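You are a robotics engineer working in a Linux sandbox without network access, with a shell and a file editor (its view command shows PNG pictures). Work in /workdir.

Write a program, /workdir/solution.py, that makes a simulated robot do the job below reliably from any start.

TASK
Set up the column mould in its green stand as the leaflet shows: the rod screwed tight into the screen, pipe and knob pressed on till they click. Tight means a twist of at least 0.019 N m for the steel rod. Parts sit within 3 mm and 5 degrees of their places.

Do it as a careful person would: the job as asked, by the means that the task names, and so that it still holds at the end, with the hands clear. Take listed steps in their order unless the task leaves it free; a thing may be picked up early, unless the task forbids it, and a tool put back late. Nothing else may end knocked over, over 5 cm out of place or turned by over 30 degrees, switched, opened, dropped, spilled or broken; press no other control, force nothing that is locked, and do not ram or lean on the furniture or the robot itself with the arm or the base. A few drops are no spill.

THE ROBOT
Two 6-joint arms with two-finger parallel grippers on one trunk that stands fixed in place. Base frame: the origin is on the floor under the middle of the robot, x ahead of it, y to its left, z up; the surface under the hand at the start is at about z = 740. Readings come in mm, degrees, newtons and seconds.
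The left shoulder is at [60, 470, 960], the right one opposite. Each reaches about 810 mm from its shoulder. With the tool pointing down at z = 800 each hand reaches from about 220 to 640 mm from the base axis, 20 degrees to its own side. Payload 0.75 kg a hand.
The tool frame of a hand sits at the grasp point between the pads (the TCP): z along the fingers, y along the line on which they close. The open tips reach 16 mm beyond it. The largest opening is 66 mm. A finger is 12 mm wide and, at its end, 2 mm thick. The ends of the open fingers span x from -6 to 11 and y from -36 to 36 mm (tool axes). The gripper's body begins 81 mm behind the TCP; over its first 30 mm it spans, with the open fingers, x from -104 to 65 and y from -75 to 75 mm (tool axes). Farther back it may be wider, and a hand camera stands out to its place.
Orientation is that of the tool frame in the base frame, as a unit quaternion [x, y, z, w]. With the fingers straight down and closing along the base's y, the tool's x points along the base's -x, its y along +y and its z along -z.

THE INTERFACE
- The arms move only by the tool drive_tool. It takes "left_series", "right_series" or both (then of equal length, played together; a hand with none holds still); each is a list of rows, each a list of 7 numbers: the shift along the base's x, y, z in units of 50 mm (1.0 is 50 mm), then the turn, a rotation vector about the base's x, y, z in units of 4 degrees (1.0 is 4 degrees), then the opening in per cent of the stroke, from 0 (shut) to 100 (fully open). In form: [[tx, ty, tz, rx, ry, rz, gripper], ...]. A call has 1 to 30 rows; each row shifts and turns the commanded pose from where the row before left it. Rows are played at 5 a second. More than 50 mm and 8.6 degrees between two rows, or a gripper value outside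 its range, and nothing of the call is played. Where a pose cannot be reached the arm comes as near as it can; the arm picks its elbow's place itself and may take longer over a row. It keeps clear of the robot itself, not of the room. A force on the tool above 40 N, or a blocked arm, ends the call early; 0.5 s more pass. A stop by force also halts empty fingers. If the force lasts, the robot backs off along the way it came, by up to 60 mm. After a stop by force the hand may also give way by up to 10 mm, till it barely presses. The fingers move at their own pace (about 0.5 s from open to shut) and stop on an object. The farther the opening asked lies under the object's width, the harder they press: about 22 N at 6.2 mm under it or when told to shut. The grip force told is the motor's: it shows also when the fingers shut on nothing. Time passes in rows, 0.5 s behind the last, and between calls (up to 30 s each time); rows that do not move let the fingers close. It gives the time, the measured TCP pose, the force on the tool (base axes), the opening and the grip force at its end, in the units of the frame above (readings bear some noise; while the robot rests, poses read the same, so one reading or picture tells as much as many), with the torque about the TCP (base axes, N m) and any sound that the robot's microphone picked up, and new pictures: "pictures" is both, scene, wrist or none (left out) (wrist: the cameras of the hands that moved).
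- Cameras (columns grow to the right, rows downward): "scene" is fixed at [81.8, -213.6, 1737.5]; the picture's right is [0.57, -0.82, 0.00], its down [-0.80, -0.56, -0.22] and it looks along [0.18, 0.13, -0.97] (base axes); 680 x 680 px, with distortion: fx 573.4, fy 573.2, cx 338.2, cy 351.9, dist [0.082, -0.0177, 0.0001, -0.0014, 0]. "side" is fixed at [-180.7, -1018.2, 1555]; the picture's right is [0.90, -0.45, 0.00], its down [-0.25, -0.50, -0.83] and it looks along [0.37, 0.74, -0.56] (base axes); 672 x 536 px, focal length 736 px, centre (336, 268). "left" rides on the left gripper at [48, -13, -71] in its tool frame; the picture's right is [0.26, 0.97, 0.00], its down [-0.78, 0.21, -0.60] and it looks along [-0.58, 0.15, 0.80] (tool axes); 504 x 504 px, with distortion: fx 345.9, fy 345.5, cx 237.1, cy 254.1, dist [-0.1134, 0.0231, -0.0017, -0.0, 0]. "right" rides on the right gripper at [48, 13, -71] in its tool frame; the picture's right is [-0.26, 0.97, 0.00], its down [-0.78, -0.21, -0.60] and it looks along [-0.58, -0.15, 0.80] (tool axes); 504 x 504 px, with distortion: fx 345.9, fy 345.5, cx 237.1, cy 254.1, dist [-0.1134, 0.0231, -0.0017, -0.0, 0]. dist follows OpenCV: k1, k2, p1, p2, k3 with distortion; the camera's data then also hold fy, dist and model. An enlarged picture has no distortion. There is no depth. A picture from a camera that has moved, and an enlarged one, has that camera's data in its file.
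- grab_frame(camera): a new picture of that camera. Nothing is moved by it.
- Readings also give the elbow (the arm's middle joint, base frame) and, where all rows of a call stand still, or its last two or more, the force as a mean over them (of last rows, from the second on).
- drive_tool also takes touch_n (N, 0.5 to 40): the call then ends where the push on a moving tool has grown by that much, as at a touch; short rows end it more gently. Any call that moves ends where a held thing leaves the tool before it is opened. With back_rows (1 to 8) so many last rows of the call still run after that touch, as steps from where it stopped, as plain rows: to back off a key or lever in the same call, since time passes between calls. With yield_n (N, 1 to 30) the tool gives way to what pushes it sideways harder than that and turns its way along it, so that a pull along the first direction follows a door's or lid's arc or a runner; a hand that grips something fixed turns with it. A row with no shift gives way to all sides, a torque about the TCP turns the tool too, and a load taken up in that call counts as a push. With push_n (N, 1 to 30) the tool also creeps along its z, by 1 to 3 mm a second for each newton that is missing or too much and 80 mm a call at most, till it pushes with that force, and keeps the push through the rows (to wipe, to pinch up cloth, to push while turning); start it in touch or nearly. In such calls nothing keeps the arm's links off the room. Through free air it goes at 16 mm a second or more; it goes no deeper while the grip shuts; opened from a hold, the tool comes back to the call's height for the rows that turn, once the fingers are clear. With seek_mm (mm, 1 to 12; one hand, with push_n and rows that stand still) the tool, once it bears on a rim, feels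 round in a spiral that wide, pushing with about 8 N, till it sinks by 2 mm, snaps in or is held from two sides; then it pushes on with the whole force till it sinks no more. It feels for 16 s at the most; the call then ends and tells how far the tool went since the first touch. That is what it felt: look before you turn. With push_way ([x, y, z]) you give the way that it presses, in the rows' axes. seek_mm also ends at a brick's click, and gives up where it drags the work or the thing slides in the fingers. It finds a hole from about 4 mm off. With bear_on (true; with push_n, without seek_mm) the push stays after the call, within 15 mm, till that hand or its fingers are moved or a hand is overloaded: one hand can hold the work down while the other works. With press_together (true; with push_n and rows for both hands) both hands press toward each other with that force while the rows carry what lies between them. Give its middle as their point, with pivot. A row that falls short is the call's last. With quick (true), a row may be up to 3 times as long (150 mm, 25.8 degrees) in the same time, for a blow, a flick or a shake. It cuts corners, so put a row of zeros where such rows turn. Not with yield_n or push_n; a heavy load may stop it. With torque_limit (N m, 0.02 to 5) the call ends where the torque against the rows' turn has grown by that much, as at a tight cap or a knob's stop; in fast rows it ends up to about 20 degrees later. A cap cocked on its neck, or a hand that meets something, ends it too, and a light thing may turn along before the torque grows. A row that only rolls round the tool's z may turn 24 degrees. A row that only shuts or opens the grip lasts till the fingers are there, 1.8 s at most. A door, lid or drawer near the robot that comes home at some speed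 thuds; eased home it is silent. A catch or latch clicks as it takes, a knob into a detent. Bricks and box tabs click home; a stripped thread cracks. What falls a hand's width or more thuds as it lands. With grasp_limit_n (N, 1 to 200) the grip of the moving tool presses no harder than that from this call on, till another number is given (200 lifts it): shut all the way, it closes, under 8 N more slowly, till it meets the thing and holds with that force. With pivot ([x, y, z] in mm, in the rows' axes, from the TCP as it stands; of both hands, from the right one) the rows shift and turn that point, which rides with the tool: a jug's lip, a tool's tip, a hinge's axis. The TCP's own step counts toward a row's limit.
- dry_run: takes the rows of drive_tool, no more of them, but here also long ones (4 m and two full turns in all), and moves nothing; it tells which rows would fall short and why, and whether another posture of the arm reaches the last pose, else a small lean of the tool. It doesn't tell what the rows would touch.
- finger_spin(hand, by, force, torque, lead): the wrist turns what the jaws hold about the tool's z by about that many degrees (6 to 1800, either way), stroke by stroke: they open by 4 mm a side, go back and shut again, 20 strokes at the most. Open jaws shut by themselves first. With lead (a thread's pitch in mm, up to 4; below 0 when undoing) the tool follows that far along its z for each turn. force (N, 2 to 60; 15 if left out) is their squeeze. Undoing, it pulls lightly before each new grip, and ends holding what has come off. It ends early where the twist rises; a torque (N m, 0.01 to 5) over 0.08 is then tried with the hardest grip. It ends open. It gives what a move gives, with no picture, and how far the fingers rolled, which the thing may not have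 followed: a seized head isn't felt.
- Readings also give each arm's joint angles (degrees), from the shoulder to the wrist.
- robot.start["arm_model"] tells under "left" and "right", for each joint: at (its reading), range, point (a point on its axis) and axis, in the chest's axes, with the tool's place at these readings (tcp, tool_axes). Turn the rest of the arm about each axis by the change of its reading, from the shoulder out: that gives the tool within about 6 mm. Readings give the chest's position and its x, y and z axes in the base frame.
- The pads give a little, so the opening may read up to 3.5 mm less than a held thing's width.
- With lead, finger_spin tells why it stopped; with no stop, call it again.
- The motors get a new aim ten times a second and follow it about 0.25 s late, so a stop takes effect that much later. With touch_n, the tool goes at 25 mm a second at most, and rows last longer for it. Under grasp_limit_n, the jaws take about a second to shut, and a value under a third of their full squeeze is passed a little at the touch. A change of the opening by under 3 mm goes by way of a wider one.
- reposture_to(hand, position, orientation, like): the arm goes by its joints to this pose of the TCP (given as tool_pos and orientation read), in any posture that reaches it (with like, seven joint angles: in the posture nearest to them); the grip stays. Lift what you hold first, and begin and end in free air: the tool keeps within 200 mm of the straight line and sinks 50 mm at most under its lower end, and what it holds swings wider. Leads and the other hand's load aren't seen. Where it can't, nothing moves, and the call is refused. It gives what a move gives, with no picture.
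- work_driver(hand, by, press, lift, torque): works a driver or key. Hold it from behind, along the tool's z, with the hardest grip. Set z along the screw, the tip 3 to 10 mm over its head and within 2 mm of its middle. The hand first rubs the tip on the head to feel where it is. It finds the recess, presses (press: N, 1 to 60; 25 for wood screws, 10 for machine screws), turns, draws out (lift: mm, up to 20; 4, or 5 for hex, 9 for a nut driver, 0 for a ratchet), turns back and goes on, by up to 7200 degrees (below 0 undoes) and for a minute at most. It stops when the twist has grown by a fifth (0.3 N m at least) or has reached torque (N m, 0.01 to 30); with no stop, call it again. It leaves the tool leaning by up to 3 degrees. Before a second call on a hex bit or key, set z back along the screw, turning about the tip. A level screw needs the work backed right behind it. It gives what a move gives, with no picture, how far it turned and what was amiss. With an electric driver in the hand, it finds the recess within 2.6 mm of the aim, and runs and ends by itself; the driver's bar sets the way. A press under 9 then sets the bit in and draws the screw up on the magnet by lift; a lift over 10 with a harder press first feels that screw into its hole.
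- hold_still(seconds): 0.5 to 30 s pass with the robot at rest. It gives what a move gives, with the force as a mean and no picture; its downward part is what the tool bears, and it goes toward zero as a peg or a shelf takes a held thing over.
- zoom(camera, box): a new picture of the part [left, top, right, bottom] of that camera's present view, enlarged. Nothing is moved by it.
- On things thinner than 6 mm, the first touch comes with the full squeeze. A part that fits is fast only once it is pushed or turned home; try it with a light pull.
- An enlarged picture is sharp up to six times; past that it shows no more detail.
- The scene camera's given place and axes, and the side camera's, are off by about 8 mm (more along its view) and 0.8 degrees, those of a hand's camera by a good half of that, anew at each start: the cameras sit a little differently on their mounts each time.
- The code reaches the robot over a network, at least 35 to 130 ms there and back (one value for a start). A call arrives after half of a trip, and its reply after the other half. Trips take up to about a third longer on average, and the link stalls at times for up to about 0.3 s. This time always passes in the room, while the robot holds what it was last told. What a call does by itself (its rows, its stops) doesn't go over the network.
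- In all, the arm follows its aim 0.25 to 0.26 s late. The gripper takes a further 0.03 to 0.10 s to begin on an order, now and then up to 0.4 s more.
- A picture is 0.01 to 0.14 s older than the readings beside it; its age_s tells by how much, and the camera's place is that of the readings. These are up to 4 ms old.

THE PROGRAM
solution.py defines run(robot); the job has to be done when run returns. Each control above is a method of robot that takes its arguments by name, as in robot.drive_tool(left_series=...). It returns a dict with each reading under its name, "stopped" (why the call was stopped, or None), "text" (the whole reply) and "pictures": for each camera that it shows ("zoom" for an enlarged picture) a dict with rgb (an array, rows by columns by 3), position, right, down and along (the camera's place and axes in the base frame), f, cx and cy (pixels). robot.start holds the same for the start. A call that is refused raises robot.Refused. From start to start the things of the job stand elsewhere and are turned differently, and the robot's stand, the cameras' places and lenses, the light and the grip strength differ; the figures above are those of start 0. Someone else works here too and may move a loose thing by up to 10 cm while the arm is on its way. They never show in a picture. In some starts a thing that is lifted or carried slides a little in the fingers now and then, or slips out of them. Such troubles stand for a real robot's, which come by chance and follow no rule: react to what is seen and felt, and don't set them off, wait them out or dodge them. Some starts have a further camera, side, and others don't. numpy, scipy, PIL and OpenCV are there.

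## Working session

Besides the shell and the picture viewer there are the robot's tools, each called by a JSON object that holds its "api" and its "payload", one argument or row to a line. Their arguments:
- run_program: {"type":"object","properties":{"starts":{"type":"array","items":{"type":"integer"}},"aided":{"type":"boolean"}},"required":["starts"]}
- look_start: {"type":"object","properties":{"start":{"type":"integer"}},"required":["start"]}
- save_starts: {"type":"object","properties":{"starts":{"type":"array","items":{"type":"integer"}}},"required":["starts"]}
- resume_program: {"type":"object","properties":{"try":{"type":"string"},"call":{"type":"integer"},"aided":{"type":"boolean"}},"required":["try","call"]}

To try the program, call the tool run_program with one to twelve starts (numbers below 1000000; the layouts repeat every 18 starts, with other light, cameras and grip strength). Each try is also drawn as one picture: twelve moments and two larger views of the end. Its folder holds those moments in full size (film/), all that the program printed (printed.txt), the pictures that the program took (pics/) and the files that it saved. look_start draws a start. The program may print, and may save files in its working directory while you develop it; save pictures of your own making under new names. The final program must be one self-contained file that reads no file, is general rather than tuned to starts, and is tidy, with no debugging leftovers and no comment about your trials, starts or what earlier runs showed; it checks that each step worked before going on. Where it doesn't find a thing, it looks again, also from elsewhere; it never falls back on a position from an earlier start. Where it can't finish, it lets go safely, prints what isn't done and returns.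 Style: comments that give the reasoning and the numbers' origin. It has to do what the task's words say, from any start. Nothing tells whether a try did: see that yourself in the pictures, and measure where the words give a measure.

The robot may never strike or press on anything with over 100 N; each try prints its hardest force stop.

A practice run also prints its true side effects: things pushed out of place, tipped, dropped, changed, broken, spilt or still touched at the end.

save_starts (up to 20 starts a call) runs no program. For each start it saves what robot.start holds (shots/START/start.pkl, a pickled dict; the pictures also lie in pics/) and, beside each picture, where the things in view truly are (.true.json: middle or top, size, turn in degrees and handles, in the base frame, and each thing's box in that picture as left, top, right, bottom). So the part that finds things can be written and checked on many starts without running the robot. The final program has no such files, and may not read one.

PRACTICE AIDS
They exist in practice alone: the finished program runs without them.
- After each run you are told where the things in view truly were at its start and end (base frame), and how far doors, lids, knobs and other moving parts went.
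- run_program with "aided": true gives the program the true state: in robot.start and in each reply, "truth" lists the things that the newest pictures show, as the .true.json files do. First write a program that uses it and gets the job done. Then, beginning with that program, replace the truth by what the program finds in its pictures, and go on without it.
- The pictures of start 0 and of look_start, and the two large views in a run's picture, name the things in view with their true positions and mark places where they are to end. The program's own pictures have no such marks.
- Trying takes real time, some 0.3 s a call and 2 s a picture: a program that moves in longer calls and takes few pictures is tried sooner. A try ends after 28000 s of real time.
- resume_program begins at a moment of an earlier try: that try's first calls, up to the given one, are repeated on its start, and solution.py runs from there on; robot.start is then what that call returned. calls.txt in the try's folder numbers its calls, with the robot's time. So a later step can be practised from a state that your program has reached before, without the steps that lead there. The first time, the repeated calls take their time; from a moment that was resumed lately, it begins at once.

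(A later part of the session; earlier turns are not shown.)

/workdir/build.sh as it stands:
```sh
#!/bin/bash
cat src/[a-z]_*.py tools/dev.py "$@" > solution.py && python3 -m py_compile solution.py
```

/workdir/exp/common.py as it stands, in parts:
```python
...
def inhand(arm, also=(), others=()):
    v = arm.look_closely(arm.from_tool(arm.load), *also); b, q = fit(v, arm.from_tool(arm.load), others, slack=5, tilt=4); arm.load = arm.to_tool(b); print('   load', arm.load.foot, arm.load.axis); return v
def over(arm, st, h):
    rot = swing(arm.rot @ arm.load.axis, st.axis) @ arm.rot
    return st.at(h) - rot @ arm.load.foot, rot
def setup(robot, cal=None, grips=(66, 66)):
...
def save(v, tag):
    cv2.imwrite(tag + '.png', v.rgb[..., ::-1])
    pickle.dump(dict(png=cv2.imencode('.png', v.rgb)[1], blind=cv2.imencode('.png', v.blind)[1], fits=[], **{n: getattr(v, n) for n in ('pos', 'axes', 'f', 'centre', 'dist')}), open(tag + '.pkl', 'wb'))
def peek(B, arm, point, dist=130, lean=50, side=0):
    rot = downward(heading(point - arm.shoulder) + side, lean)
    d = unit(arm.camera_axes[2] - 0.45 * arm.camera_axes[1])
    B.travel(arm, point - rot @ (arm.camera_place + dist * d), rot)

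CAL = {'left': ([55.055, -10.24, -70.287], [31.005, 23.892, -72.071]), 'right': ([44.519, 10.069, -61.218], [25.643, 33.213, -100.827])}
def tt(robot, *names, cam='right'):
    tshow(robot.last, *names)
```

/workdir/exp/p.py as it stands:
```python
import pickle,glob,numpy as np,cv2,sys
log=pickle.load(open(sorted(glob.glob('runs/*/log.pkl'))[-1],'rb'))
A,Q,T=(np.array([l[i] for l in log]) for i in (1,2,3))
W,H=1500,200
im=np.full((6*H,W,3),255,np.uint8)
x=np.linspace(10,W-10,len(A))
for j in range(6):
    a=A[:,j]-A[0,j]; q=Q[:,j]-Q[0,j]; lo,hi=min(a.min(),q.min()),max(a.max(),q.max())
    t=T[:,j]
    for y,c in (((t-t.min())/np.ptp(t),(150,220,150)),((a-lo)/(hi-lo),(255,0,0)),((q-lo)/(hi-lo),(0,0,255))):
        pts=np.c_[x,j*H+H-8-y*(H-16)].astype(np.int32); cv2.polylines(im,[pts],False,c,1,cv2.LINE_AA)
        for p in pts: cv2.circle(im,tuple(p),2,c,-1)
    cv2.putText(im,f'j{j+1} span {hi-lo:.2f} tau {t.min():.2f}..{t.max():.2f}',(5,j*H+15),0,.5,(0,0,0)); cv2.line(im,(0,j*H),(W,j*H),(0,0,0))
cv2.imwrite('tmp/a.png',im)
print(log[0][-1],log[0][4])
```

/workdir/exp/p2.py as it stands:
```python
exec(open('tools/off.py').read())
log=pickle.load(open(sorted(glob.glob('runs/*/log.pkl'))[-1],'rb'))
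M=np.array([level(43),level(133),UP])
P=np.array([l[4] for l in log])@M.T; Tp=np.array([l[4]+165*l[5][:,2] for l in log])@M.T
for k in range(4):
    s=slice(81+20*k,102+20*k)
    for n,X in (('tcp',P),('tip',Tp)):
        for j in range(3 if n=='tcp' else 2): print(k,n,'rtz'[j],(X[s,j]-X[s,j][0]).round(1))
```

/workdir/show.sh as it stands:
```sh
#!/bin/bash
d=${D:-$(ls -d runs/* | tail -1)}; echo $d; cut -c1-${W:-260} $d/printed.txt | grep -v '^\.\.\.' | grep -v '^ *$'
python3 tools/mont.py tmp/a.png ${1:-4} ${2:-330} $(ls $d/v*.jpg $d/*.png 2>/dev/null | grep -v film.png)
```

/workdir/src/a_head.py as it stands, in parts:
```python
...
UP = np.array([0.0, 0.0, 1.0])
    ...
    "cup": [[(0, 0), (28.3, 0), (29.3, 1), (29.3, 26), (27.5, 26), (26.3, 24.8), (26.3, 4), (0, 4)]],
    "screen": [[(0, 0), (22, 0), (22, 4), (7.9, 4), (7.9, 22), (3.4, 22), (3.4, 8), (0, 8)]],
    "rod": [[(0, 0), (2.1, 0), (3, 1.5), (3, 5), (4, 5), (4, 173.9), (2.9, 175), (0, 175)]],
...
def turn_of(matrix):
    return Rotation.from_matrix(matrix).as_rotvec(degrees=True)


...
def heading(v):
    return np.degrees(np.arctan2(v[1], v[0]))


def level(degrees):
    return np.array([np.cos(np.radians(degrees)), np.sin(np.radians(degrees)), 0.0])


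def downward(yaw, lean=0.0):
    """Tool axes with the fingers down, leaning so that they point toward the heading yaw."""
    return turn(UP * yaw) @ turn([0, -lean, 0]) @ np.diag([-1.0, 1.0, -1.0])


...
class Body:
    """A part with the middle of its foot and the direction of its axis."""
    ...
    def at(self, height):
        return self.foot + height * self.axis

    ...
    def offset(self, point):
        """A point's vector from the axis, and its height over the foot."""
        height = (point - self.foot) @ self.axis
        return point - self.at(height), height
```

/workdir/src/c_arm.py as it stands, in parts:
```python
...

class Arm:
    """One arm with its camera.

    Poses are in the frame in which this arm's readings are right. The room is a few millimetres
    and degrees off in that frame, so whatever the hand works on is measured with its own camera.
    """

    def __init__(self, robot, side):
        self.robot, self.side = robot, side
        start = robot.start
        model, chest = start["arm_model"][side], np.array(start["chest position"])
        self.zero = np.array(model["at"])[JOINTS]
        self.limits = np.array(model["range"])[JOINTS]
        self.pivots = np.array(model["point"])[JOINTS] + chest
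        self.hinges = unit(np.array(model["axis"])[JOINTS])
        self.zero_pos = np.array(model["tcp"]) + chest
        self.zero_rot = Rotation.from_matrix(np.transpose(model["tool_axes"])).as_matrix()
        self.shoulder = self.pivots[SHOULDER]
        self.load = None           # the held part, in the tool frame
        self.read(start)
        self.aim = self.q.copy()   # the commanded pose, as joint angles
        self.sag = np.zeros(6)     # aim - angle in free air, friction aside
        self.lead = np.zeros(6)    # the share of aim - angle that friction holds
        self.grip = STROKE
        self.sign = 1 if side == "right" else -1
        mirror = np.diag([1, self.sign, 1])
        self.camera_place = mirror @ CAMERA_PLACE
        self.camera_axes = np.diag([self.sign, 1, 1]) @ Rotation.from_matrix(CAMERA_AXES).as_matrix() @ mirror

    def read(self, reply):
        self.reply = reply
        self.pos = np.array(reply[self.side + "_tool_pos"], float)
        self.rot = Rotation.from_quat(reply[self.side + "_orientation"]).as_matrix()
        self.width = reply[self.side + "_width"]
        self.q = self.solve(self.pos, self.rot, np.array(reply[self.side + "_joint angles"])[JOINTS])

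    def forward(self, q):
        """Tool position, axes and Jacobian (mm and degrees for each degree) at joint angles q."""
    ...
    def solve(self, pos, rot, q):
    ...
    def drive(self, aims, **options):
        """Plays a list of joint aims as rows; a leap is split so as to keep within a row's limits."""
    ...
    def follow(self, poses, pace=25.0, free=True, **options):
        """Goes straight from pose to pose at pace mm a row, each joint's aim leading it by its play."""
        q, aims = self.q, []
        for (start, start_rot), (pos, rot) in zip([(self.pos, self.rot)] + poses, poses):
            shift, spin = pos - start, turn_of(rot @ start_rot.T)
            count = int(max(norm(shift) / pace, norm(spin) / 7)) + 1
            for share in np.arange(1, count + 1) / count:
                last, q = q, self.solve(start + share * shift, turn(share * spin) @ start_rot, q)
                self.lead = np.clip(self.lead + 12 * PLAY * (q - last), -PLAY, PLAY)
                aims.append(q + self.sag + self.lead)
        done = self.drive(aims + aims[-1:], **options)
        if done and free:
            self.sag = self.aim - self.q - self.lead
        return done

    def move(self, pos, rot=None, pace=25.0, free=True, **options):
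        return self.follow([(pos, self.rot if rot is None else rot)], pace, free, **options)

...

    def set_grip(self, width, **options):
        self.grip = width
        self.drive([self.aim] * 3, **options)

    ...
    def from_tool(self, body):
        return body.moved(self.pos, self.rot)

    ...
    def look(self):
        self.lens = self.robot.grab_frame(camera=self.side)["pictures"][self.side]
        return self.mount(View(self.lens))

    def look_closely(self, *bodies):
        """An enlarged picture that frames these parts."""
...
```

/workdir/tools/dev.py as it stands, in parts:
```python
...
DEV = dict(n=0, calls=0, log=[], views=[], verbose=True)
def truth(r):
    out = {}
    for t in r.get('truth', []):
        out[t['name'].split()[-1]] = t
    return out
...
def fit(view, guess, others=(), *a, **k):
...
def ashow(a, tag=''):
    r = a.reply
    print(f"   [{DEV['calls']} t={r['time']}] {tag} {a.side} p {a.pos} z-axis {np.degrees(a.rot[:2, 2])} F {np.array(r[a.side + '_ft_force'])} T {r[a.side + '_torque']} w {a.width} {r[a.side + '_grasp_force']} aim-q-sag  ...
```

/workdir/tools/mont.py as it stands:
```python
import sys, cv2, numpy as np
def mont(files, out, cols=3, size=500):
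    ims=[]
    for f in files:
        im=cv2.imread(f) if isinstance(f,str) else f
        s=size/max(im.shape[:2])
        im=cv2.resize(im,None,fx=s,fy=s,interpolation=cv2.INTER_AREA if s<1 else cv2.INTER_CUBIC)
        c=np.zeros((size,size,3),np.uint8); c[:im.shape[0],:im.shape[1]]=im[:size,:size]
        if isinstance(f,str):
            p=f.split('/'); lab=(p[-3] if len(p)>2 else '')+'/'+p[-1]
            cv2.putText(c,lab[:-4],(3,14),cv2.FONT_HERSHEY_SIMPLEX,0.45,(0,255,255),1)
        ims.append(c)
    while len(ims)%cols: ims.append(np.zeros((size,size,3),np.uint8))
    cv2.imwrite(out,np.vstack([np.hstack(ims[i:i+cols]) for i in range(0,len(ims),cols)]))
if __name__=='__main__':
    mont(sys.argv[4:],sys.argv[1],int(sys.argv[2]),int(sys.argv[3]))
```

{"api": "run_program", "payload": {
  "starts": [15],
  "aided": true
}}

```text
start 15: the program ran to its end; ended at 160 s after 163 calls; force stops 0; side effects: none; picture: runs/016_start15/film.png
truly, at the start (base frame, mm): iron stand middle [364.0, -25.0, 752.0], turned -90.0 degrees; end cup middle [326.0, 93.0, 753.0], turned 173.0 degrees; flower screen middle [326.0, -186.0, 751.0], turned 174.0 degrees; rod guide middle [331.0, -308.0, 750.0], turned 101.0 degrees; pouring collar middle [440.0, 206.0, 760.0], turned 81.0 degrees; steel rod middle [418.0, -165.0, 843.0], turned -90.0 degrees; mould pipe middle [273.0, 345.0, 795.0], turned -169.0 degrees; pull knob middle [509.0, -87.0, 751.0], turned -145.0 degrees; rod holder middle [418.0, -165.0, 764.0], turned -90.0 degrees; column mould leaflet middle [691.0, 96.0, 873.0], turned -81.0 degrees
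truly, at the end (base frame, mm): iron stand middle [364.0, -25.0, 752.0], turned -90.0 degrees; end cup middle [326.0, 93.0, 753.0], turned 173.0 degrees; flower screen middle [326.0, -186.0, 751.0], turned 174.0 degrees; rod guide middle [331.0, -308.0, 750.0], turned 101.0 degrees; pouring collar middle [440.0, 206.0, 760.0], turned 81.0 degrees; steel rod middle [420.0, -166.0, 844.0], turned -90.0 degrees; mould pipe middle [273.0, 345.0, 795.0], turned -169.0 degrees; pull knob middle [509.0, -87.0, 751.0], turned -145.0 degrees; rod holder middle [418.0, -165.0, 764.0], turned -90.0 degrees; column mould leaflet middle [691.0, 96.0, 873.0], turned -81.0 degrees
```

```bash
cd /workdir && python3 exp/p.py; python3 exp/p2.py
```

```text
[-0.365, 0.931, 0.005, -0.01] [ 399.9 -150.   996.3]
0 tcp r [ 0.   0.5  0.6  0.4  0.7  0.4  0.7  0.1 -0.3  0.2 -0.2  0.1  0.3  0.1 -0.2  0.  -0.2 -0.3 -0.   0.5 -0.2]
0 tcp t [ 0.   0.1  0.5 -0.3  0.   0.1  0.2  0.1 -0.   0.1  0.3  0.4  0.4  0.2  0.2  0.8  0.8  0.6  0.6  0.4  0.2]
0 tcp z [  0.   -0.4  -0.6  -2.9  -3.8  -4.3  -6.6  -8.2 -10.1 -11.7 -14.3 -16.6 -16.8 -19.8 -21.7 -23.4 -25.6 -27.4 -28.2 -31.2 -34.1]
0 tip r [ 0.   0.5  0.7  0.8  1.1  0.4  1.1  0.6 -0.3  1.   0.2  0.8  1.4  1.1  1.3  1.5  1.4  1.3  1.6  2.1  1.4]
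0 tip t [ 0.   0.1  0.8 -0.4  0.2  0.1  0.4  0.3 -0.   0.2  0.5  0.4  0.3  0.2  0.3  0.9  1.2  1.   1.   0.8  0.6]
1 tcp r [ 0.   0.  -0.1 -0.2 -0.1 -0.2  0.1  0.9  1.8  2.5  2.4  2.7  3.2  3.6  4.1  4.3  4.5  4.9  5.5  6.4  6.1]
1 tcp t [ 0.   0.   0.1  0.4  0.1  0.3  0.4 -0.4  0.1 -0.1 -0.2  0.1 -0.1  0.2  0.6  0.1  0.7 -0.   0.3  0.2  0.5]
1 tcp z [ 0.  -0.2 -0.4 -0.5 -2.1 -2.7 -2.6 -2.1 -2.6 -2.  -2.3 -2.3 -2.2 -2.2 -2.5 -2.4 -2.3 -2.4 -2.1 -2.3 -1.9]
1 tip r [ 0.  -0.3 -0.6 -0.7 -1.3 -2.  -1.6 -0.6  0.3  1.4  0.6  0.8  1.6  1.8  2.   2.5  2.8  3.3  3.7  4.9  4. ]
1 tip t [ 0.   0.1 -0.4 -0.1 -0.1 -0.   0.7 -0.5  0.  -0.1 -0.2 -0.2 -0.5  0.2  0.7  0.1  1.  -0.5  0.3  0.1  0.6]
2 tcp r [ 0.   0.1  0.4  0.4  0.4  0.6  0.4 -0.3 -0.9 -1.5 -2.4 -2.6 -2.7 -3.  -3.2 -3.7 -4.7 -4.5 -5.1 -5.5 -6.1]
2 tcp t [ 0.  -0.8 -0.1 -0.1 -0.1  0.2 -0.4 -0.3 -0.2 -0.6 -0.6 -0.6 -0.4 -0.5 -0.7 -0.6 -0.2 -0.3 -0.2 -0.5 -0.8]
2 tcp z [  0.    0.   -0.1  -0.1  -0.2  -0.3  -1.   -2.8  -4.   -4.9  -4.8  -6.   -6.9  -7.   -7.9  -8.1  -9.   -9.   -9.4  -9.8 -10. ]
2 tip r [ 0.   0.6  0.8  0.7  0.7  1.   0.7  0.  -1.  -2.1 -3.4 -3.6 -3.6 -4.2 -4.5 -5.3 -6.9 -6.7 -7.6 -7.8 -8.7]
2 tip t [ 0.  -1.3  0.1 -0.2 -0.2  0.3 -0.5 -0.4 -0.6 -1.1 -1.3 -1.3 -0.8 -1.1 -1.2 -1.1 -0.4 -0.5 -0.2 -1.  -1.2]
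3 tcp r [ 0.  -0.4 -0.4 -0.8 -0.3 -0.6 -0.7 -0.7 -0.8 -0.8 -0.9 -0.8 -1.2 -1.2 -1.  -0.9 -0.8 -0.7 -0.8 -1.  -1. ]
3 tcp t [0.  0.6 0.3 0.6 2.3 2.5 2.9 2.3 3.4 4.1 3.4 3.8 5.1 5.1 6.  7.1 6.9 6.7 6.9 7.  8. ]
3 tcp z [ 0.  -1.  -0.9 -0.6 -0.6 -0.5 -0.2 -0.1  0.  -0.1  0.   0.1  0.2  0.3  0.7  0.6  0.7  0.9  1.   1.2  1.5]
3 tip r [ 0.  -0.7 -0.4 -1.2 -0.5 -0.8 -0.9 -0.8 -1.  -1.2 -1.  -1.  -1.4 -1.3 -1.  -0.8 -0.5 -0.5 -0.5 -0.7 -0.8]
3 tip t [0.  0.8 0.3 0.4 2.8 2.9 3.4 2.  3.8 4.2 3.1 3.5 5.5 4.8 6.  7.4 6.8 6.3 6.8 6.9 7.6]
```

View /workdir/tmp/a.png

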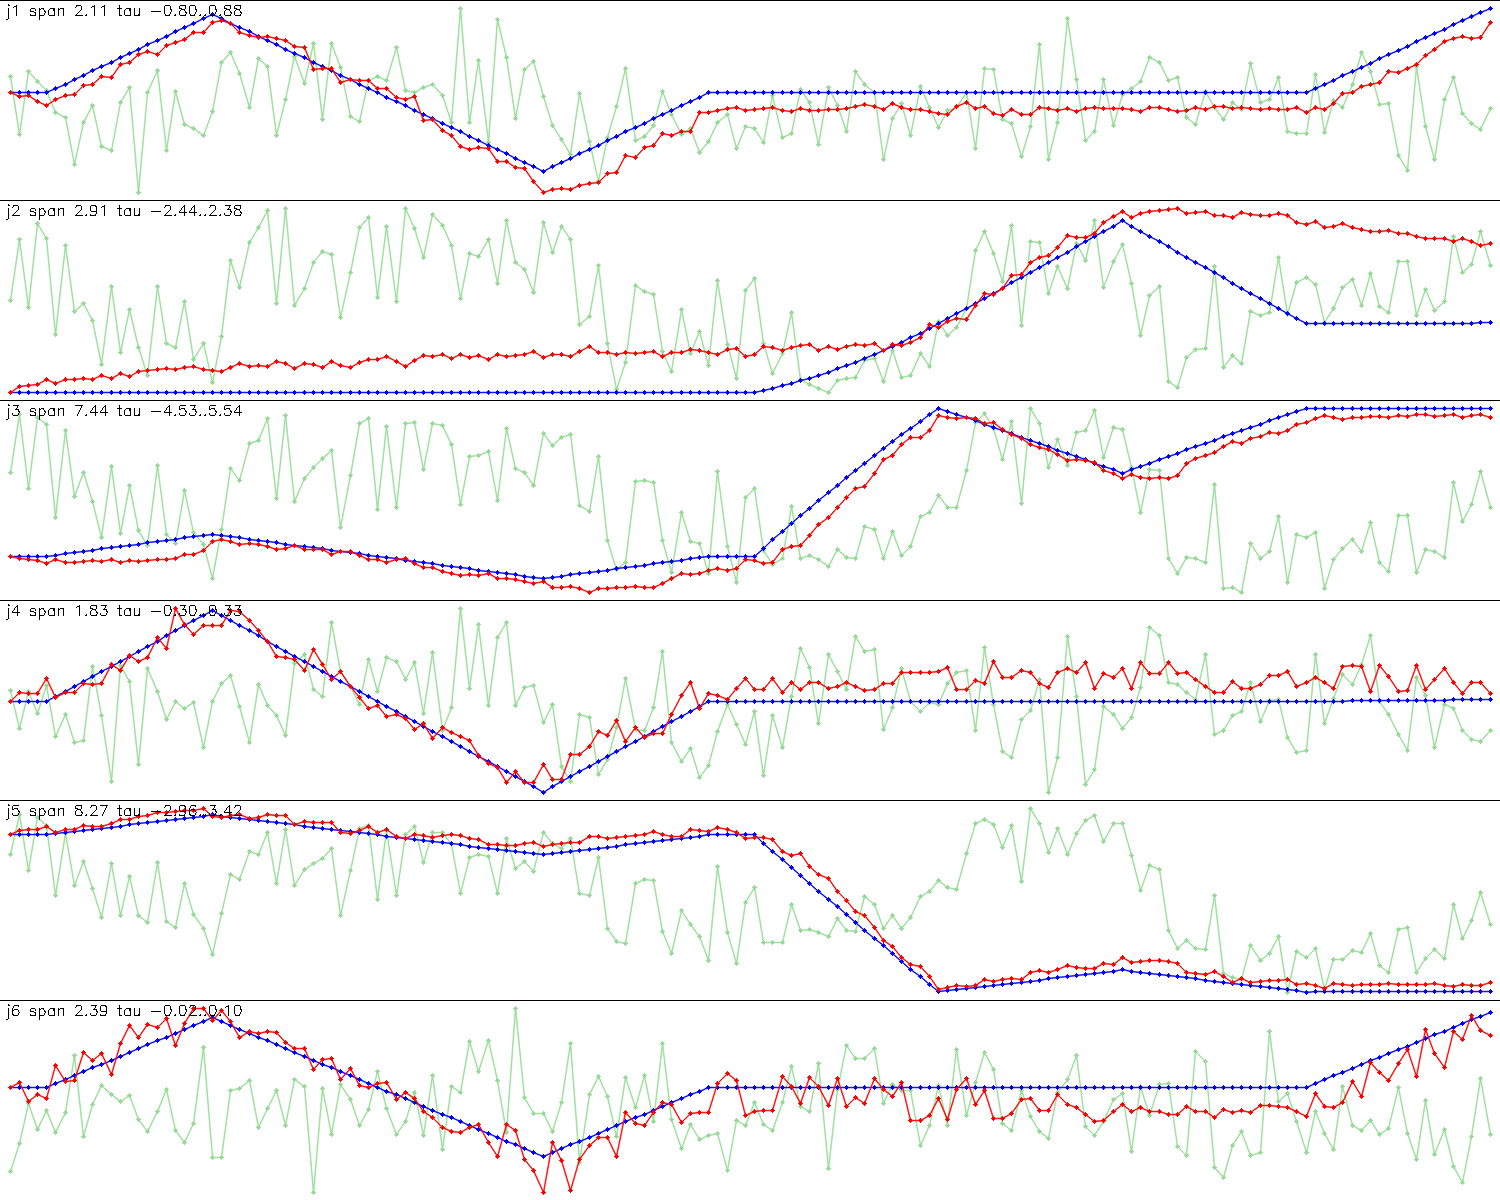

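```bash
cd /workdir && cat > exp/p3.py <<'EOF'
exec(open('tools/off.py').read())
for f in sorted(glob.glob('runs/01[56]*/log.pkl')):
    log=pickle.load(open(f,'rb'))
    Q,Jr=(np.array([l[i] for l in log]) for i in (2,6))
    print((Q-Jr).std(0),(Q-Jr).mean(0))
    for j in (0,3,5): print(Q[100:120,j].round(2)); print(Jr[100:120,j])
EOF
python3 exp/p3.py
```

```text
[0.03 0.05 0.07 0.04 0.08 0.05] [-0.02  0.   -0.01 -0.   -0.01 -0.03]
[42.66 42.65 42.65 42.65 42.67 42.67 42.67 42.68 42.69 42.7  42.7  42.7  42.67 42.7  42.7  42.68 42.69 42.69 42.69 42.69]
[42.7 42.7 42.7 42.7 42.7 42.7 42.7 42.7 42.7 42.7 42.7 42.7 42.7 42.7 42.7 42.7 42.7 42.7 42.7 42.7]
[1.   1.   1.   1.   1.02 1.02 1.02 1.02 1.   1.   1.   1.   1.06 1.   1.   1.06 1.06 1.06 1.06 1.06]
[1. 1. 1. 1. 1. 1. 1. 1. 1. 1. 1. 1. 1. 1. 1. 1. 1. 1. 1. 1.]
[-0.37 -0.28 -0.39 -0.39 -0.37 -0.37 -0.37 -0.36 -0.34 -0.34 -0.34 -0.34 -0.37 -0.33 -0.34 -0.37 -0.36 -0.35 -0.36 -0.35]
[-0.3 -0.3 -0.3 -0.3 -0.3 -0.3 -0.3 -0.3 -0.3 -0.3 -0.3 -0.3 -0.3 -0.3 -0.3 -0.3 -0.3 -0.3 -0.3 -0.3]
[0.03 0.05 0.07 0.05 0.08 0.06] [-0.03  0.01 -0.01 -0.01 -0.01 -0.04]
[42.64 42.61 42.6  42.7  42.74 42.67 42.69 42.62 42.59 42.65 42.59 42.59 42.68 42.67 42.64 42.67 42.63 42.66 42.68 42.66]
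[42.7 42.7 42.7 42.7 42.7 42.7 42.7 42.6 42.6 42.6 42.6 42.6 42.6 42.7 42.7 42.7 42.7 42.7 42.7 42.7]
[1.24 1.24 1.28 1.07 1.07 1.15 1.13 1.34 1.19 1.19 1.26 1.23 1.12 1.08 1.23 1.27 1.23 1.34 1.08 1.23]
[1.2 1.2 1.2 1.2 1.2 1.2 1.2 1.3 1.2 1.2 1.2 1.2 1.3 1.1 1.2 1.3 1.2 1.3 1.1 1.2]
[-0.43 -0.21 -0.49 -0.1   0.05 -0.29 -0.11 -0.48 -0.48 -0.41 -0.23 -0.22 -0.37 -0.37 -0.17 -0.29 -0.33 -0.42 -0.51 -0.5 ]
[-0.3 -0.1 -0.3 -0.1  0.  -0.3 -0.1 -0.4 -0.4 -0.4 -0.2 -0.2 -0.4 -0.5 -0.1 -0.2 -0.2 -0.3 -0.5 -0.5]
```

```bash
cd /workdir && python3 - <<'EOF'
s=open('src/c_arm.py').read()
s=s.replace('''    def set_grip(self''','''    def feed(self, point, line, height, force, step=2.0, search=0.0, rot=None):
        """Lowers a point (tool frame) along a part's axis, steering by the readings.

        Ends at that height over the part's foot (True), or pressing with that force (False).
        """
        rot = self.rot if rot is None else rot
        miss, now = line.offset(self.pos + self.rot @ point)
        gone = step if self.pressed < 2 else 0.0
        for i in range(90):
            jacobian = self.forward(self.q)[2]
            jacobian[:3] += np.radians(np.cross(jacobian[3:].T, self.rot @ point)).T
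            give = -np.degrees(line.axis @ jacobian[:3]) / 1000 / STIFFNESS
            softness = -line.axis @ jacobian[:3] @ give
            if now < height + 0.5 or self.pressed / softness > force:
                break
            ahead = min(step, now - height)
            gone = min(gone, ahead)
            miss -= search * level(100 * i)
            twist = np.r_[-0.5 * miss - gone * line.axis, 0.2 * turn_of(rot @ self.rot.T)]
            if not self.drive([self.aim + np.linalg.solve(jacobian, twist) + give * (ahead - gone) / softness]):
                break
            last, (miss, now) = now, line.offset(self.pos + self.rot @ point)
            self.pressed = max(self.pressed + ahead - (last - now), 0)
            gone = np.clip(0.4 * gone + 0.6 * (last - now), 0, step)
            dbg(self, f'feed miss {miss[:2]} h {now:.1f} pressed {self.pressed:.1f} = {self.pressed / softness:.1f} N')
        return now < height + 0.5

    def set_grip(self''')
s=s.replace("        self.load = None ","        self.pressed = 0.0         # how far (mm) the aim lies beyond what the tool bears on\n        self.load = None ")
s=s.replace("        q, aims = self.q, []\n        for (start","        q, aims, self.pressed = self.q, [], 0.0\n        for (start")
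s=s.replace("\n\n\nclass Arm:","\nSTIFFNESS = np.array([8, 2.3, 8, 4, 4, 2.0])  # N m a degree\n\n\nclass Arm:")
open('src/c_arm.py','w').write(s)
s=open('tools/dev.py').read()
s+='''def dbg(a, tag):
    if DEV['verbose']:
        r = a.reply; print(f"   [{DEV['calls']}] {tag} lean {np.degrees(a.rot[:2, 2])} F {np.array(r[a.side + '_ft_force'])} Tz {r[a.side + '_torque'][2]}")
'''
open('tools/dev.py','w').write(s)
EOF
cat > exp/t2.py <<'EOF'
def run(robot):
    robot, B, L, R = setup(robot, CAL, (66, 0)); B.things.pop('rod', None)
    R.load = Body('rod', np.array([2, -.2, 166.]), -UP); inhand(R)
    sc = Body('screen', np.array([362, -28, 756.]), UP); rot = downward(heading(sc.foot - R.shoulder))
    peek(B, L, sc.at(22), 230, 55); v = L.look(); stl, q = fit(v, Body('stand', sc.at(-18), UP), [], slack=30)
    R.move(sc.at(70) - rot @ R.load.foot, rot)
    R.move(sc.at(50) - rot @ R.load.foot - 14 * rot[:, 0], rot, 8)
    cup = Body('cup', sc.at(-4), UP)
    v = inhand(R, [cup]); sc, q = fit(v, sc, [cup, R.from_tool(R.load)], slack=10)
    v = R.look_closely(cup); cup, q = fit(v, Body('cup', sc.at(-4), sc.axis), [sc, R.from_tool(R.load)], slack=6); sc, q = fit(v, sc, [cup, R.from_tool(R.load)])
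    p, rot = over(R, sc, 36); R.move(p, rot, 5)
    R.feed(R.load.foot, sc, 10, 4, rot=rot); tt(robot, 'rod', 'screen')
    v = R.look_closely(cup); sc, q = fit(v, sc, [cup, R.from_tool(R.load)]);  print('   off', sc.offset(R.from_tool(R.load).foot))
    save(L.look_closely(Body('screen', stl.at(28), UP)), 'side')
    for i in range(7):
        r = robot.finger_spin(hand='right', by=360, lead=1.0); R.read(r); ashow(R); 
        save(L.look_closely(Body('screen', stl.at(28), UP)), f'side{i}'); tt(robot, 'rod', 'screen', 'cup')
    print('.' * 3000)
EOF
./build.sh exp/common.py exp/t2.py
```

```text
(no output)
```

{"api": "resume_program", "payload": {
  "try": "013_start15",
  "call": 86,
  "aided": true
}}

```text
start 15: the program ran to its end; ended at 288 s after 41 calls; force stops 0; side effects: none; picture: runs/017_start15/film.png
truly, at the start (base frame, mm): iron stand middle [364.0, -25.0, 752.0], turned -90.0 degrees; end cup middle [326.0, 93.0, 753.0], turned 173.0 degrees; flower screen middle [326.0, -186.0, 751.0], turned 174.0 degrees; rod guide middle [331.0, -308.0, 750.0], turned 101.0 degrees; pouring collar middle [440.0, 206.0, 760.0], turned 81.0 degrees; steel rod middle [418.0, -165.0, 843.0], turned -90.0 degrees; mould pipe middle [273.0, 345.0, 795.0], turned -169.0 degrees; pull knob middle [509.0, -87.0, 751.0], turned -145.0 degrees; rod holder middle [418.0, -165.0, 764.0], turned -90.0 degrees; column mould leaflet middle [691.0, 96.0, 873.0], turned -81.0 degrees
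truly, at the end (base frame, mm): iron stand middle [364.0, -25.0, 752.0], turned -90.0 degrees; end cup middle [363.0, -26.0, 767.0], turned -161.0 degrees; flower screen middle [362.0, -24.0, 769.0], turned -148.0 degrees; rod guide middle [331.0, -308.0, 750.0], turned 101.0 degrees; pouring collar middle [440.0, 206.0, 760.0], turned 81.0 degrees; steel rod middle [362.0, -24.0, 866.0], turned 32.0 degrees; mould pipe middle [273.0, 345.0, 795.0], turned -169.0 degrees; pull knob middle [509.0, -87.0, 751.0], turned -145.0 degrees; rod holder middle [418.0, -165.0, 764.0], turned -90.0 degrees; column mould leaflet middle [691.0, 96.0, 873.0], turned -81.0 degrees
.........................................................................................................................................................................................................................................................................................................................................................................................................................................................................................................................................................................................................................................................................................................................................................................................................................................................................................................................................................................................................................................................................................................................................................................................................................................................................................................................................................................................................................................................................................................................................................................................................................................................................................................................................................................................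..........................................................................................................................................................................................................................................................................................................................................................................................................................................................................................................................................................................................................................................................................................................................................................................................................
```

```bash
cd /workdir && W=330 ./show.sh 5 300
```

```text
runs/017_start15
['stand', 'cup', 'screen', 'rod', 'pipe', 'guide', 'collar', 'knob', 'holder']
   v0004 fit rod [ 297.65 -130.4   872.31] tilt [ 0.12 -0.03] q 0.95 moved [-0.62 -0.89  2.42]
   load [  3.06  -0.2  163.57] [-0.01  0.   -1.  ]
   v0006 fit stand [364.99 -28.06 742.65] tilt [-0.61  0.17] q 0.79 moved [ 2.99 -0.06  4.65]
   v0009 fit rod [368.75 -16.84 803.03] tilt [0.87 1.  ] q 0.92 moved [ 0.15 -0.04 -1.6 ]
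   load [  3.    -0.35 165.17] [-0.02  0.   -1.  ]
   v0009 fit screen [360.46 -31.64 760.89] tilt [1.4  1.13] q 1.00 moved [-1.54 -3.64  4.89]
   v0010 fit cup [362.33 -34.18 754.05] tilt [0.75 1.27] q 0.96 moved [ 1.96 -2.47 -2.85]
   v0010 fit screen [360.45 -31.74 760.23] tilt [1.01 1.32] q 0.93 moved [-0.01 -0.11 -0.67]
   [12] feed miss [0.64 0.9 ] h 33.4 pressed 0.1 = 0.0 N lean [-0.25 -0.52] F [17.6 26.1  4.4] Tz -0.03
   [13] feed miss [0.47 0.35] h 31.6 pressed 0.2 = 0.1 N lean [-0.25 -0.52] F [16.9 25.4  4.5] Tz -0.03
   [14] feed miss [ 0.21 -0.1 ] h 29.3 pressed 0.0 = 0.0 N lean [-0.25 -0.52] F [17.  25.2  2.9] Tz 0.01
   [15] feed miss [-0.05 -0.46] h 27.3 pressed 0.1 = 0.0 N lean [-0.25 -0.52] F [15.3 25.5  2.4] Tz -0.05
   [16] feed miss [-0.21 -0.99] h 24.6 pressed 0.0 = 0.0 N lean [-0.25 -0.52] F [16.7 25.   4.1] Tz -0.04
   [17] feed miss [ 0.31 -0.33] h 24.0 pressed 1.4 = 0.6 N lean [-0.14 -0.46] F [15.3 24.3  3.8] Tz -0.02
   [18] feed miss [0.43 0.07] h 23.0 pressed 2.4 = 1.0 N lean [-0.25 -0.26] F [15.2 23.6  2.9] Tz -0.02
   [19] feed miss [ 0.37 -0.08] h 20.7 pressed 2.1 = 0.9 N lean [-0.25 -0.26] F [16.5 23.3  2.6] Tz 0.0
   [20] feed miss [ 0.08 -0.32] h 20.2 pressed 3.6 = 1.5 N lean [-0.35 -0.32] F [ 8.9 15.2  0.3] Tz 0.05
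   [21] feed miss [ 0.09 -0.31] h 19.7 pressed 5.1 = 2.1 N lean [-0.35 -0.32] F [14.7 20.6  3.1] Tz 0.03
   [22] feed miss [-0.16 -0.64] h 16.8 pressed 4.2 = 1.8 N lean [-0.35 -0.32] F [15.  21.9  3.2] Tz 0.03
   [23] feed miss [ 0.43 -0.08] h 16.6 pressed 6.0 = 2.5 N lean [-0.25 -0.26] F [15.6 21.8  5.4] Tz 0.02
   [24] feed miss [1.26 0.92] h 16.7 pressed 8.0 = 3.4 N lean [-0.1  -0.05] F [14.5 21.7  6.2] Tz 0.05
   [25] feed miss [1.2  0.97] h 16.7 pressed 10.0 = 4.2 N lean [-0.05  0.1 ] F [15.1 20.4  7.5] Tz 0.0
   TRUE rod [361.0, -24.0, 867.0] z[779.0, 954.0] tilt 0 yaw -75.0; screen [361.0, -24.0, 769.0] z[758.0, 780.0] tilt 0 yaw -134.0
   v0026 fit screen [360.48 -32.32 759.59] tilt [1.32 1.44] q 0.74 moved [ 0.03 -0.58 -0.64]
   off (array([ 1.06,  1.49, -0.06]), np.float64(17.30877716754709))
   [28 finger_spin t=183.4] stopped=the arm has no room for the strokes ['fingers rolled: 251.0', 'strokes: 6', 'stopped: the arm has no room for the strokes']
   [28 t=183.4]  right p [360.1 -31.1 947.9] z-axis [0.17 0.63] F [-0.3  0.8  0.4] T [-0.05, -0.06, 0.04] w 7.2 15.9 aim-q-sag [   0.06    1.91   -2.08   -0.11    1.02 -175.11]
   TRUE rod [361.0, -23.0, 866.0] z[779.0, 954.0] tilt 0 yaw 34.0; screen [361.0, -23.0, 769.0] z[758.0, 780.0] tilt 0 yaw -147.0; cup [363.0, -26.0, 767.0] z[754.0, 780.0] tilt 0 yaw -160.0
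   [30 finger_spin t=205.5] stopped=the arm has no room for the strokes ['fingers rolled: 3.0', 'strokes: 3', 'stopped: the arm has no room for the strokes']
   [30 t=205.5]  right p [362.4 -34.1 947.4] z-axis [-0.98  1.02] F [6.1 9.4 1.9] T [-0.08, 0.0, 0.04] w 7.4 26.7 aim-q-sag [   0.89    1.9    -2.17   -1.28    0.78 -175.14]
   TRUE rod [362.0, -25.0, 867.0] z[779.0, 954.0] tilt 1 yaw 33.0; screen [361.0, -24.0, 769.0] z[758.0, 781.0] tilt 1 yaw -147.0; cup [363.0, -26.0, 767.0] z[754.0, 780.0] tilt 0 yaw -161.0
   [32 finger_spin t=226.2] stopped=the arm has no room for the strokes ['fingers rolled: 3.0', 'strokes: 3', 'stopped: the arm has no room for the strokes']
   [32 t=226.2]  right p [365.  -35.7 946.9] z-axis [-1.62  1.72] F [4.3 7.2 3.6] T [-0.37, 0.12, 0.05] w 7.4 26.6 aim-q-sag [   1.56    2.01   -2.48   -2.21    1.15 -175.17]
   TRUE rod [364.0, -25.0, 867.0] z[779.0, 954.0] tilt 2 yaw 33.0; screen [362.0, -24.0, 769.0] z[757.0, 781.0] tilt 2 yaw -148.0; cup [363.0, -26.0, 767.0] z[754.0, 780.0] tilt 0 yaw -161.0
   [34 finger_spin t=278.9] stopped=the force on the tool changed by as much as was asked; the commanded pose is now the measured one ['stopped: the force on the tool changed by as much as was asked; the commanded pose is now the measured one', 'fingers rolled: 1.0', 'strokes: 1']
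   [34 t=278.9]  right p [365.9 -38.9 971.9] z-axis [-2.64  1.67] F [-11.  -14.8  -8.1] T [0.31, -0.24, 0.02] w 66.0 0.0 aim-q-sag [   2.15    2.04    2.22   -3.01   -4.25 -174.92]
   TRUE rod [362.0, -24.0, 866.0] z[779.0, 954.0] tilt 0 yaw 32.0; screen [362.0, -24.0, 769.0] z[758.0, 780.0] tilt 0 yaw -148.0; cup [363.0, -26.0, 767.0] z[754.0, 780.0] tilt 0 yaw -161.0
   [36 finger_spin t=284.1] stopped=the jaws are shut, and hold nothing ['fingers rolled: 0.0', 'strokes: 0', 'stopped: the jaws are shut, and hold nothing']
   [36 t=284.1]  right p [367.5 -38.7 971.7] z-axis [-2.65  1.94] F [5.9 9.1 4. ] T [-0.27, 0.05, -0.02] w 0.0 18.4 aim-q-sag [   2.34    1.93    2.37   -3.17   -4.09 -175.15]
   TRUE rod [362.0, -24.0, 866.0] z[779.0, 954.0] tilt 0 yaw 32.0; screen [362.0, -24.0, 769.0] z[758.0, 780.0] tilt 0 yaw -148.0; cup [363.0, -26.0, 767.0] z[754.0, 780.0] tilt 0 yaw -161.0
   [38 finger_spin t=286.2] stopped=the jaws are shut, and hold nothing ['fingers rolled: 0.0', 'strokes: 0', 'stopped: the jaws are shut, and hold nothing']
   [38 t=286.2]  right p [367.5 -38.9 971.5] z-axis [-2.65  1.94] F [5.9 8.  3.3] T [-0.22, 0.06, -0.01] w 0.0 19.2 aim-q-sag [   2.35    1.98    2.24   -3.17   -4.01 -175.13]
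   TRUE rod [362.0, -24.0, 866.0] z[779.0, 954.0] tilt 0 yaw 32.0; screen [362.0, -24.0, 769.0] z[758.0, 780.0] tilt 0 yaw -148.0; cup [363.0, -26.0, 767.0] z[754.0, 780.0] tilt 0 yaw -161.0
   [40 finger_spin t=288.4] stopped=the jaws are shut, and hold nothing ['fingers rolled: 0.0', 'strokes: 0', 'stopped: the jaws are shut, and hold nothing']
   [40 t=288.4]  right p [367.6 -39.1 971.4] z-axis [-2.65  1.94] F [3.9 6.3 2.7] T [-0.19, 0.07, -0.05] w 0.0 18.5 aim-q-sag [   2.37    2.01    2.17   -3.17   -3.97 -175.1 ]
   TRUE rod [362.0, -24.0, 866.0] z[779.0, 954.0] tilt 0 yaw 32.0; screen [362.0, -24.0, 769.0] z[758.0, 780.0] tilt 0 yaw -148.0; cup [363.0, -26.0, 767.0] z[754.0, 780.0] tilt 0 yaw -161.0
```

View /workdir/tmp/a.png

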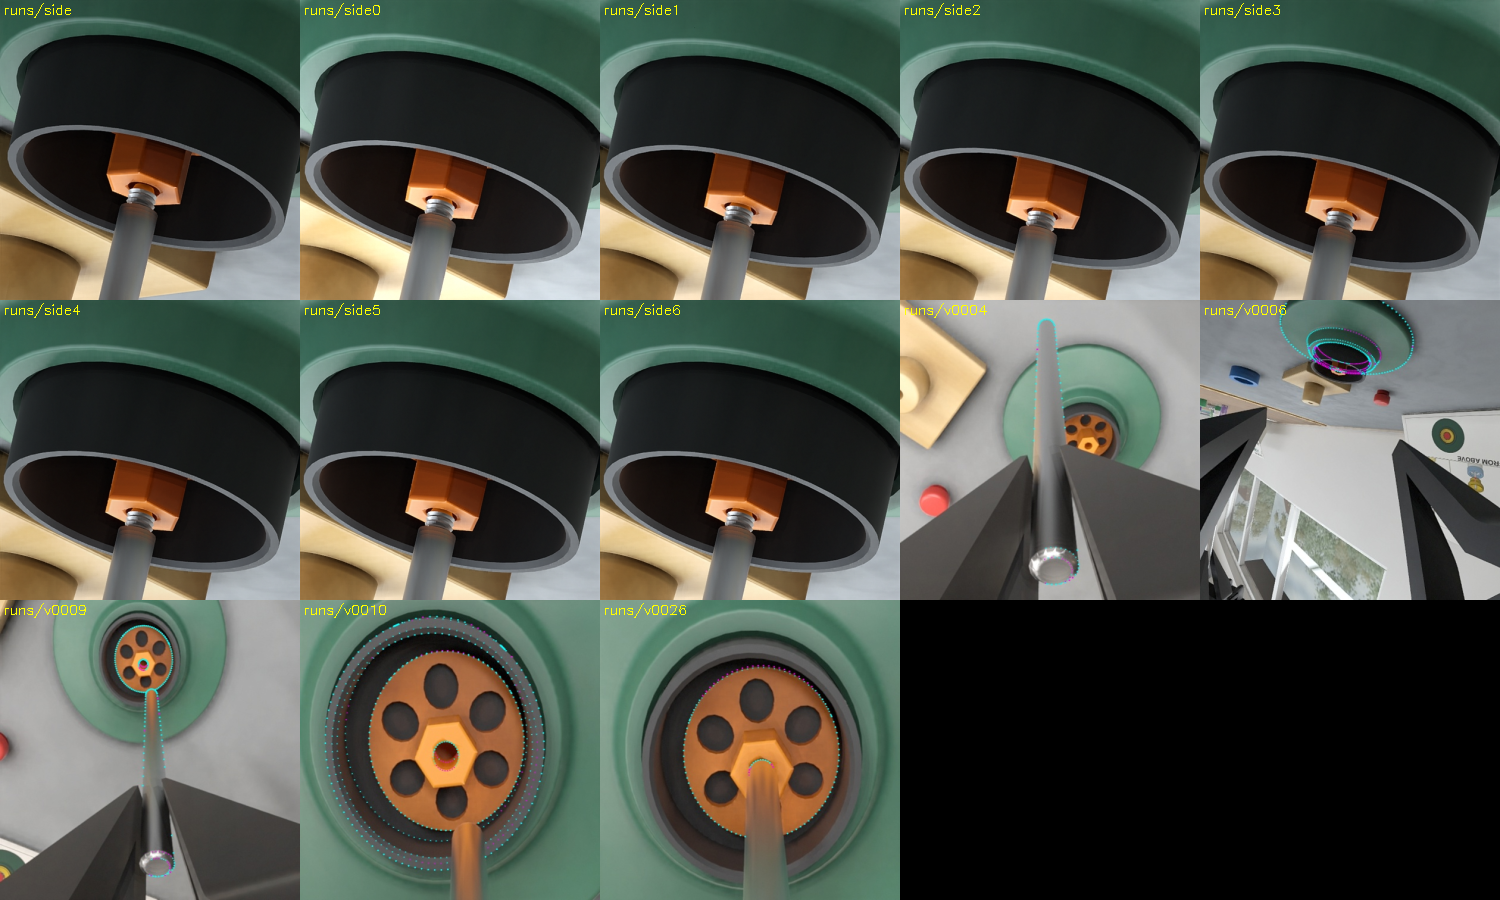

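```bash
cd /workdir && sed -i 's/(0, 0), (22, 0), (22, 4)/(0, 0), (22.25, 0), (22.25, 4)/' src/a_head.py && python3 - <<'EOF'
s=open('/workdir/exp/t2.py').read()
s=s[:s.index('    for i in range(7):')]+'''    def roll(to):
        a = R.aim.copy(); a[5] = to; return R.drive([a])
    def st():
        r = R.reply; T = truth(robot.last); print('roll', R.q[5].round(1), 'lag', (R.aim - R.q)[5].round(2), R.pos, r['right_ft_force'], r['right_torque'], R.width, *[(n, T[n]['centre'], T[n]['yaw'], T[n]['tilt']) for n in ('rod', 'screen', 'cup')])
    for i in range(6):
        for to in ((160,) if i == 0 else (0, 160) if i < 3 else (-80, 0, 80, 160)):
            roll(to); st()
        save(L.look_closely(Body('screen', stl.at(28), UP)), f'side{i}')
        p = R.pos.copy(); r0 = R.rot; R.move(p, free=False); R.set_grip(18); roll(-160); ashow(R, 'back')
        R.set_grip(0); DEV['verbose'] = False; R.feed(np.zeros(3), sc, 0, 5); st()
    print('.' * 3000)
'''
s=s.replace("    R.feed(R.load.foot, sc, 10, 4","    DEV['verbose'] = False; R.feed(R.load.foot, sc, 10, 4")
open('/workdir/exp/t2.py','w').write(s)
EOF
./build.sh exp/common.py exp/t2.py
```

```text
(no output)
```

{"api": "resume_program", "payload": {
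  "try": "013_start15",
  "call": 86,
  "aided": true
}}

```text
start 15: the program ran to its end; ended at 284 s after 190 calls; force stops 1, the hardest at 40 N; side effects: col screen is still touched; picture: runs/018_start15/film.png
truly, at the start (base frame, mm): iron stand middle [364.0, -25.0, 752.0], turned -90.0 degrees; end cup middle [326.0, 93.0, 753.0], turned 173.0 degrees; flower screen middle [326.0, -186.0, 751.0], turned 174.0 degrees; rod guide middle [331.0, -308.0, 750.0], turned 101.0 degrees; pouring collar middle [440.0, 206.0, 760.0], turned 81.0 degrees; steel rod middle [418.0, -165.0, 843.0], turned -90.0 degrees; mould pipe middle [273.0, 345.0, 795.0], turned -169.0 degrees; pull knob middle [509.0, -87.0, 751.0], turned -145.0 degrees; rod holder middle [418.0, -165.0, 764.0], turned -90.0 degrees; column mould leaflet middle [691.0, 96.0, 873.0], turned -81.0 degrees
truly, at the end (base frame, mm): iron stand middle [364.0, -25.0, 752.0], turned -90.0 degrees; end cup middle [364.0, -24.0, 767.0], turned -162.0 degrees; flower screen middle [371.0, -13.0, 771.0], turned -72.0 degrees; rod guide middle [331.0, -308.0, 750.0], turned 101.0 degrees; pouring collar middle [440.0, 206.0, 760.0], turned 81.0 degrees; steel rod middle [387.0, 90.0, 756.0], turned 178.0 degrees; mould pipe middle [273.0, 345.0, 795.0], turned -169.0 degrees; pull knob middle [509.0, -87.0, 751.0], turned -145.0 degrees; rod holder middle [418.0, -165.0, 764.0], turned -90.0 degrees; column mould leaflet middle [691.0, 96.0, 873.0], turned -81.0 degrees
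................................................................................................................................................................................................................................................................................................................................................................................................................................................................................................................................................................................................................................................................................................................................................................................................................................................................................................................................................................................................................................................................................................................................................................................................................................................................................................................................................................................................................................................................................................................................................................................................................................................................................................................................................................................................................................................................................................................................................................................................................................................................................................................................................................................................................................................................................................................................................................................................................................................................................................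...................................................................................................
```

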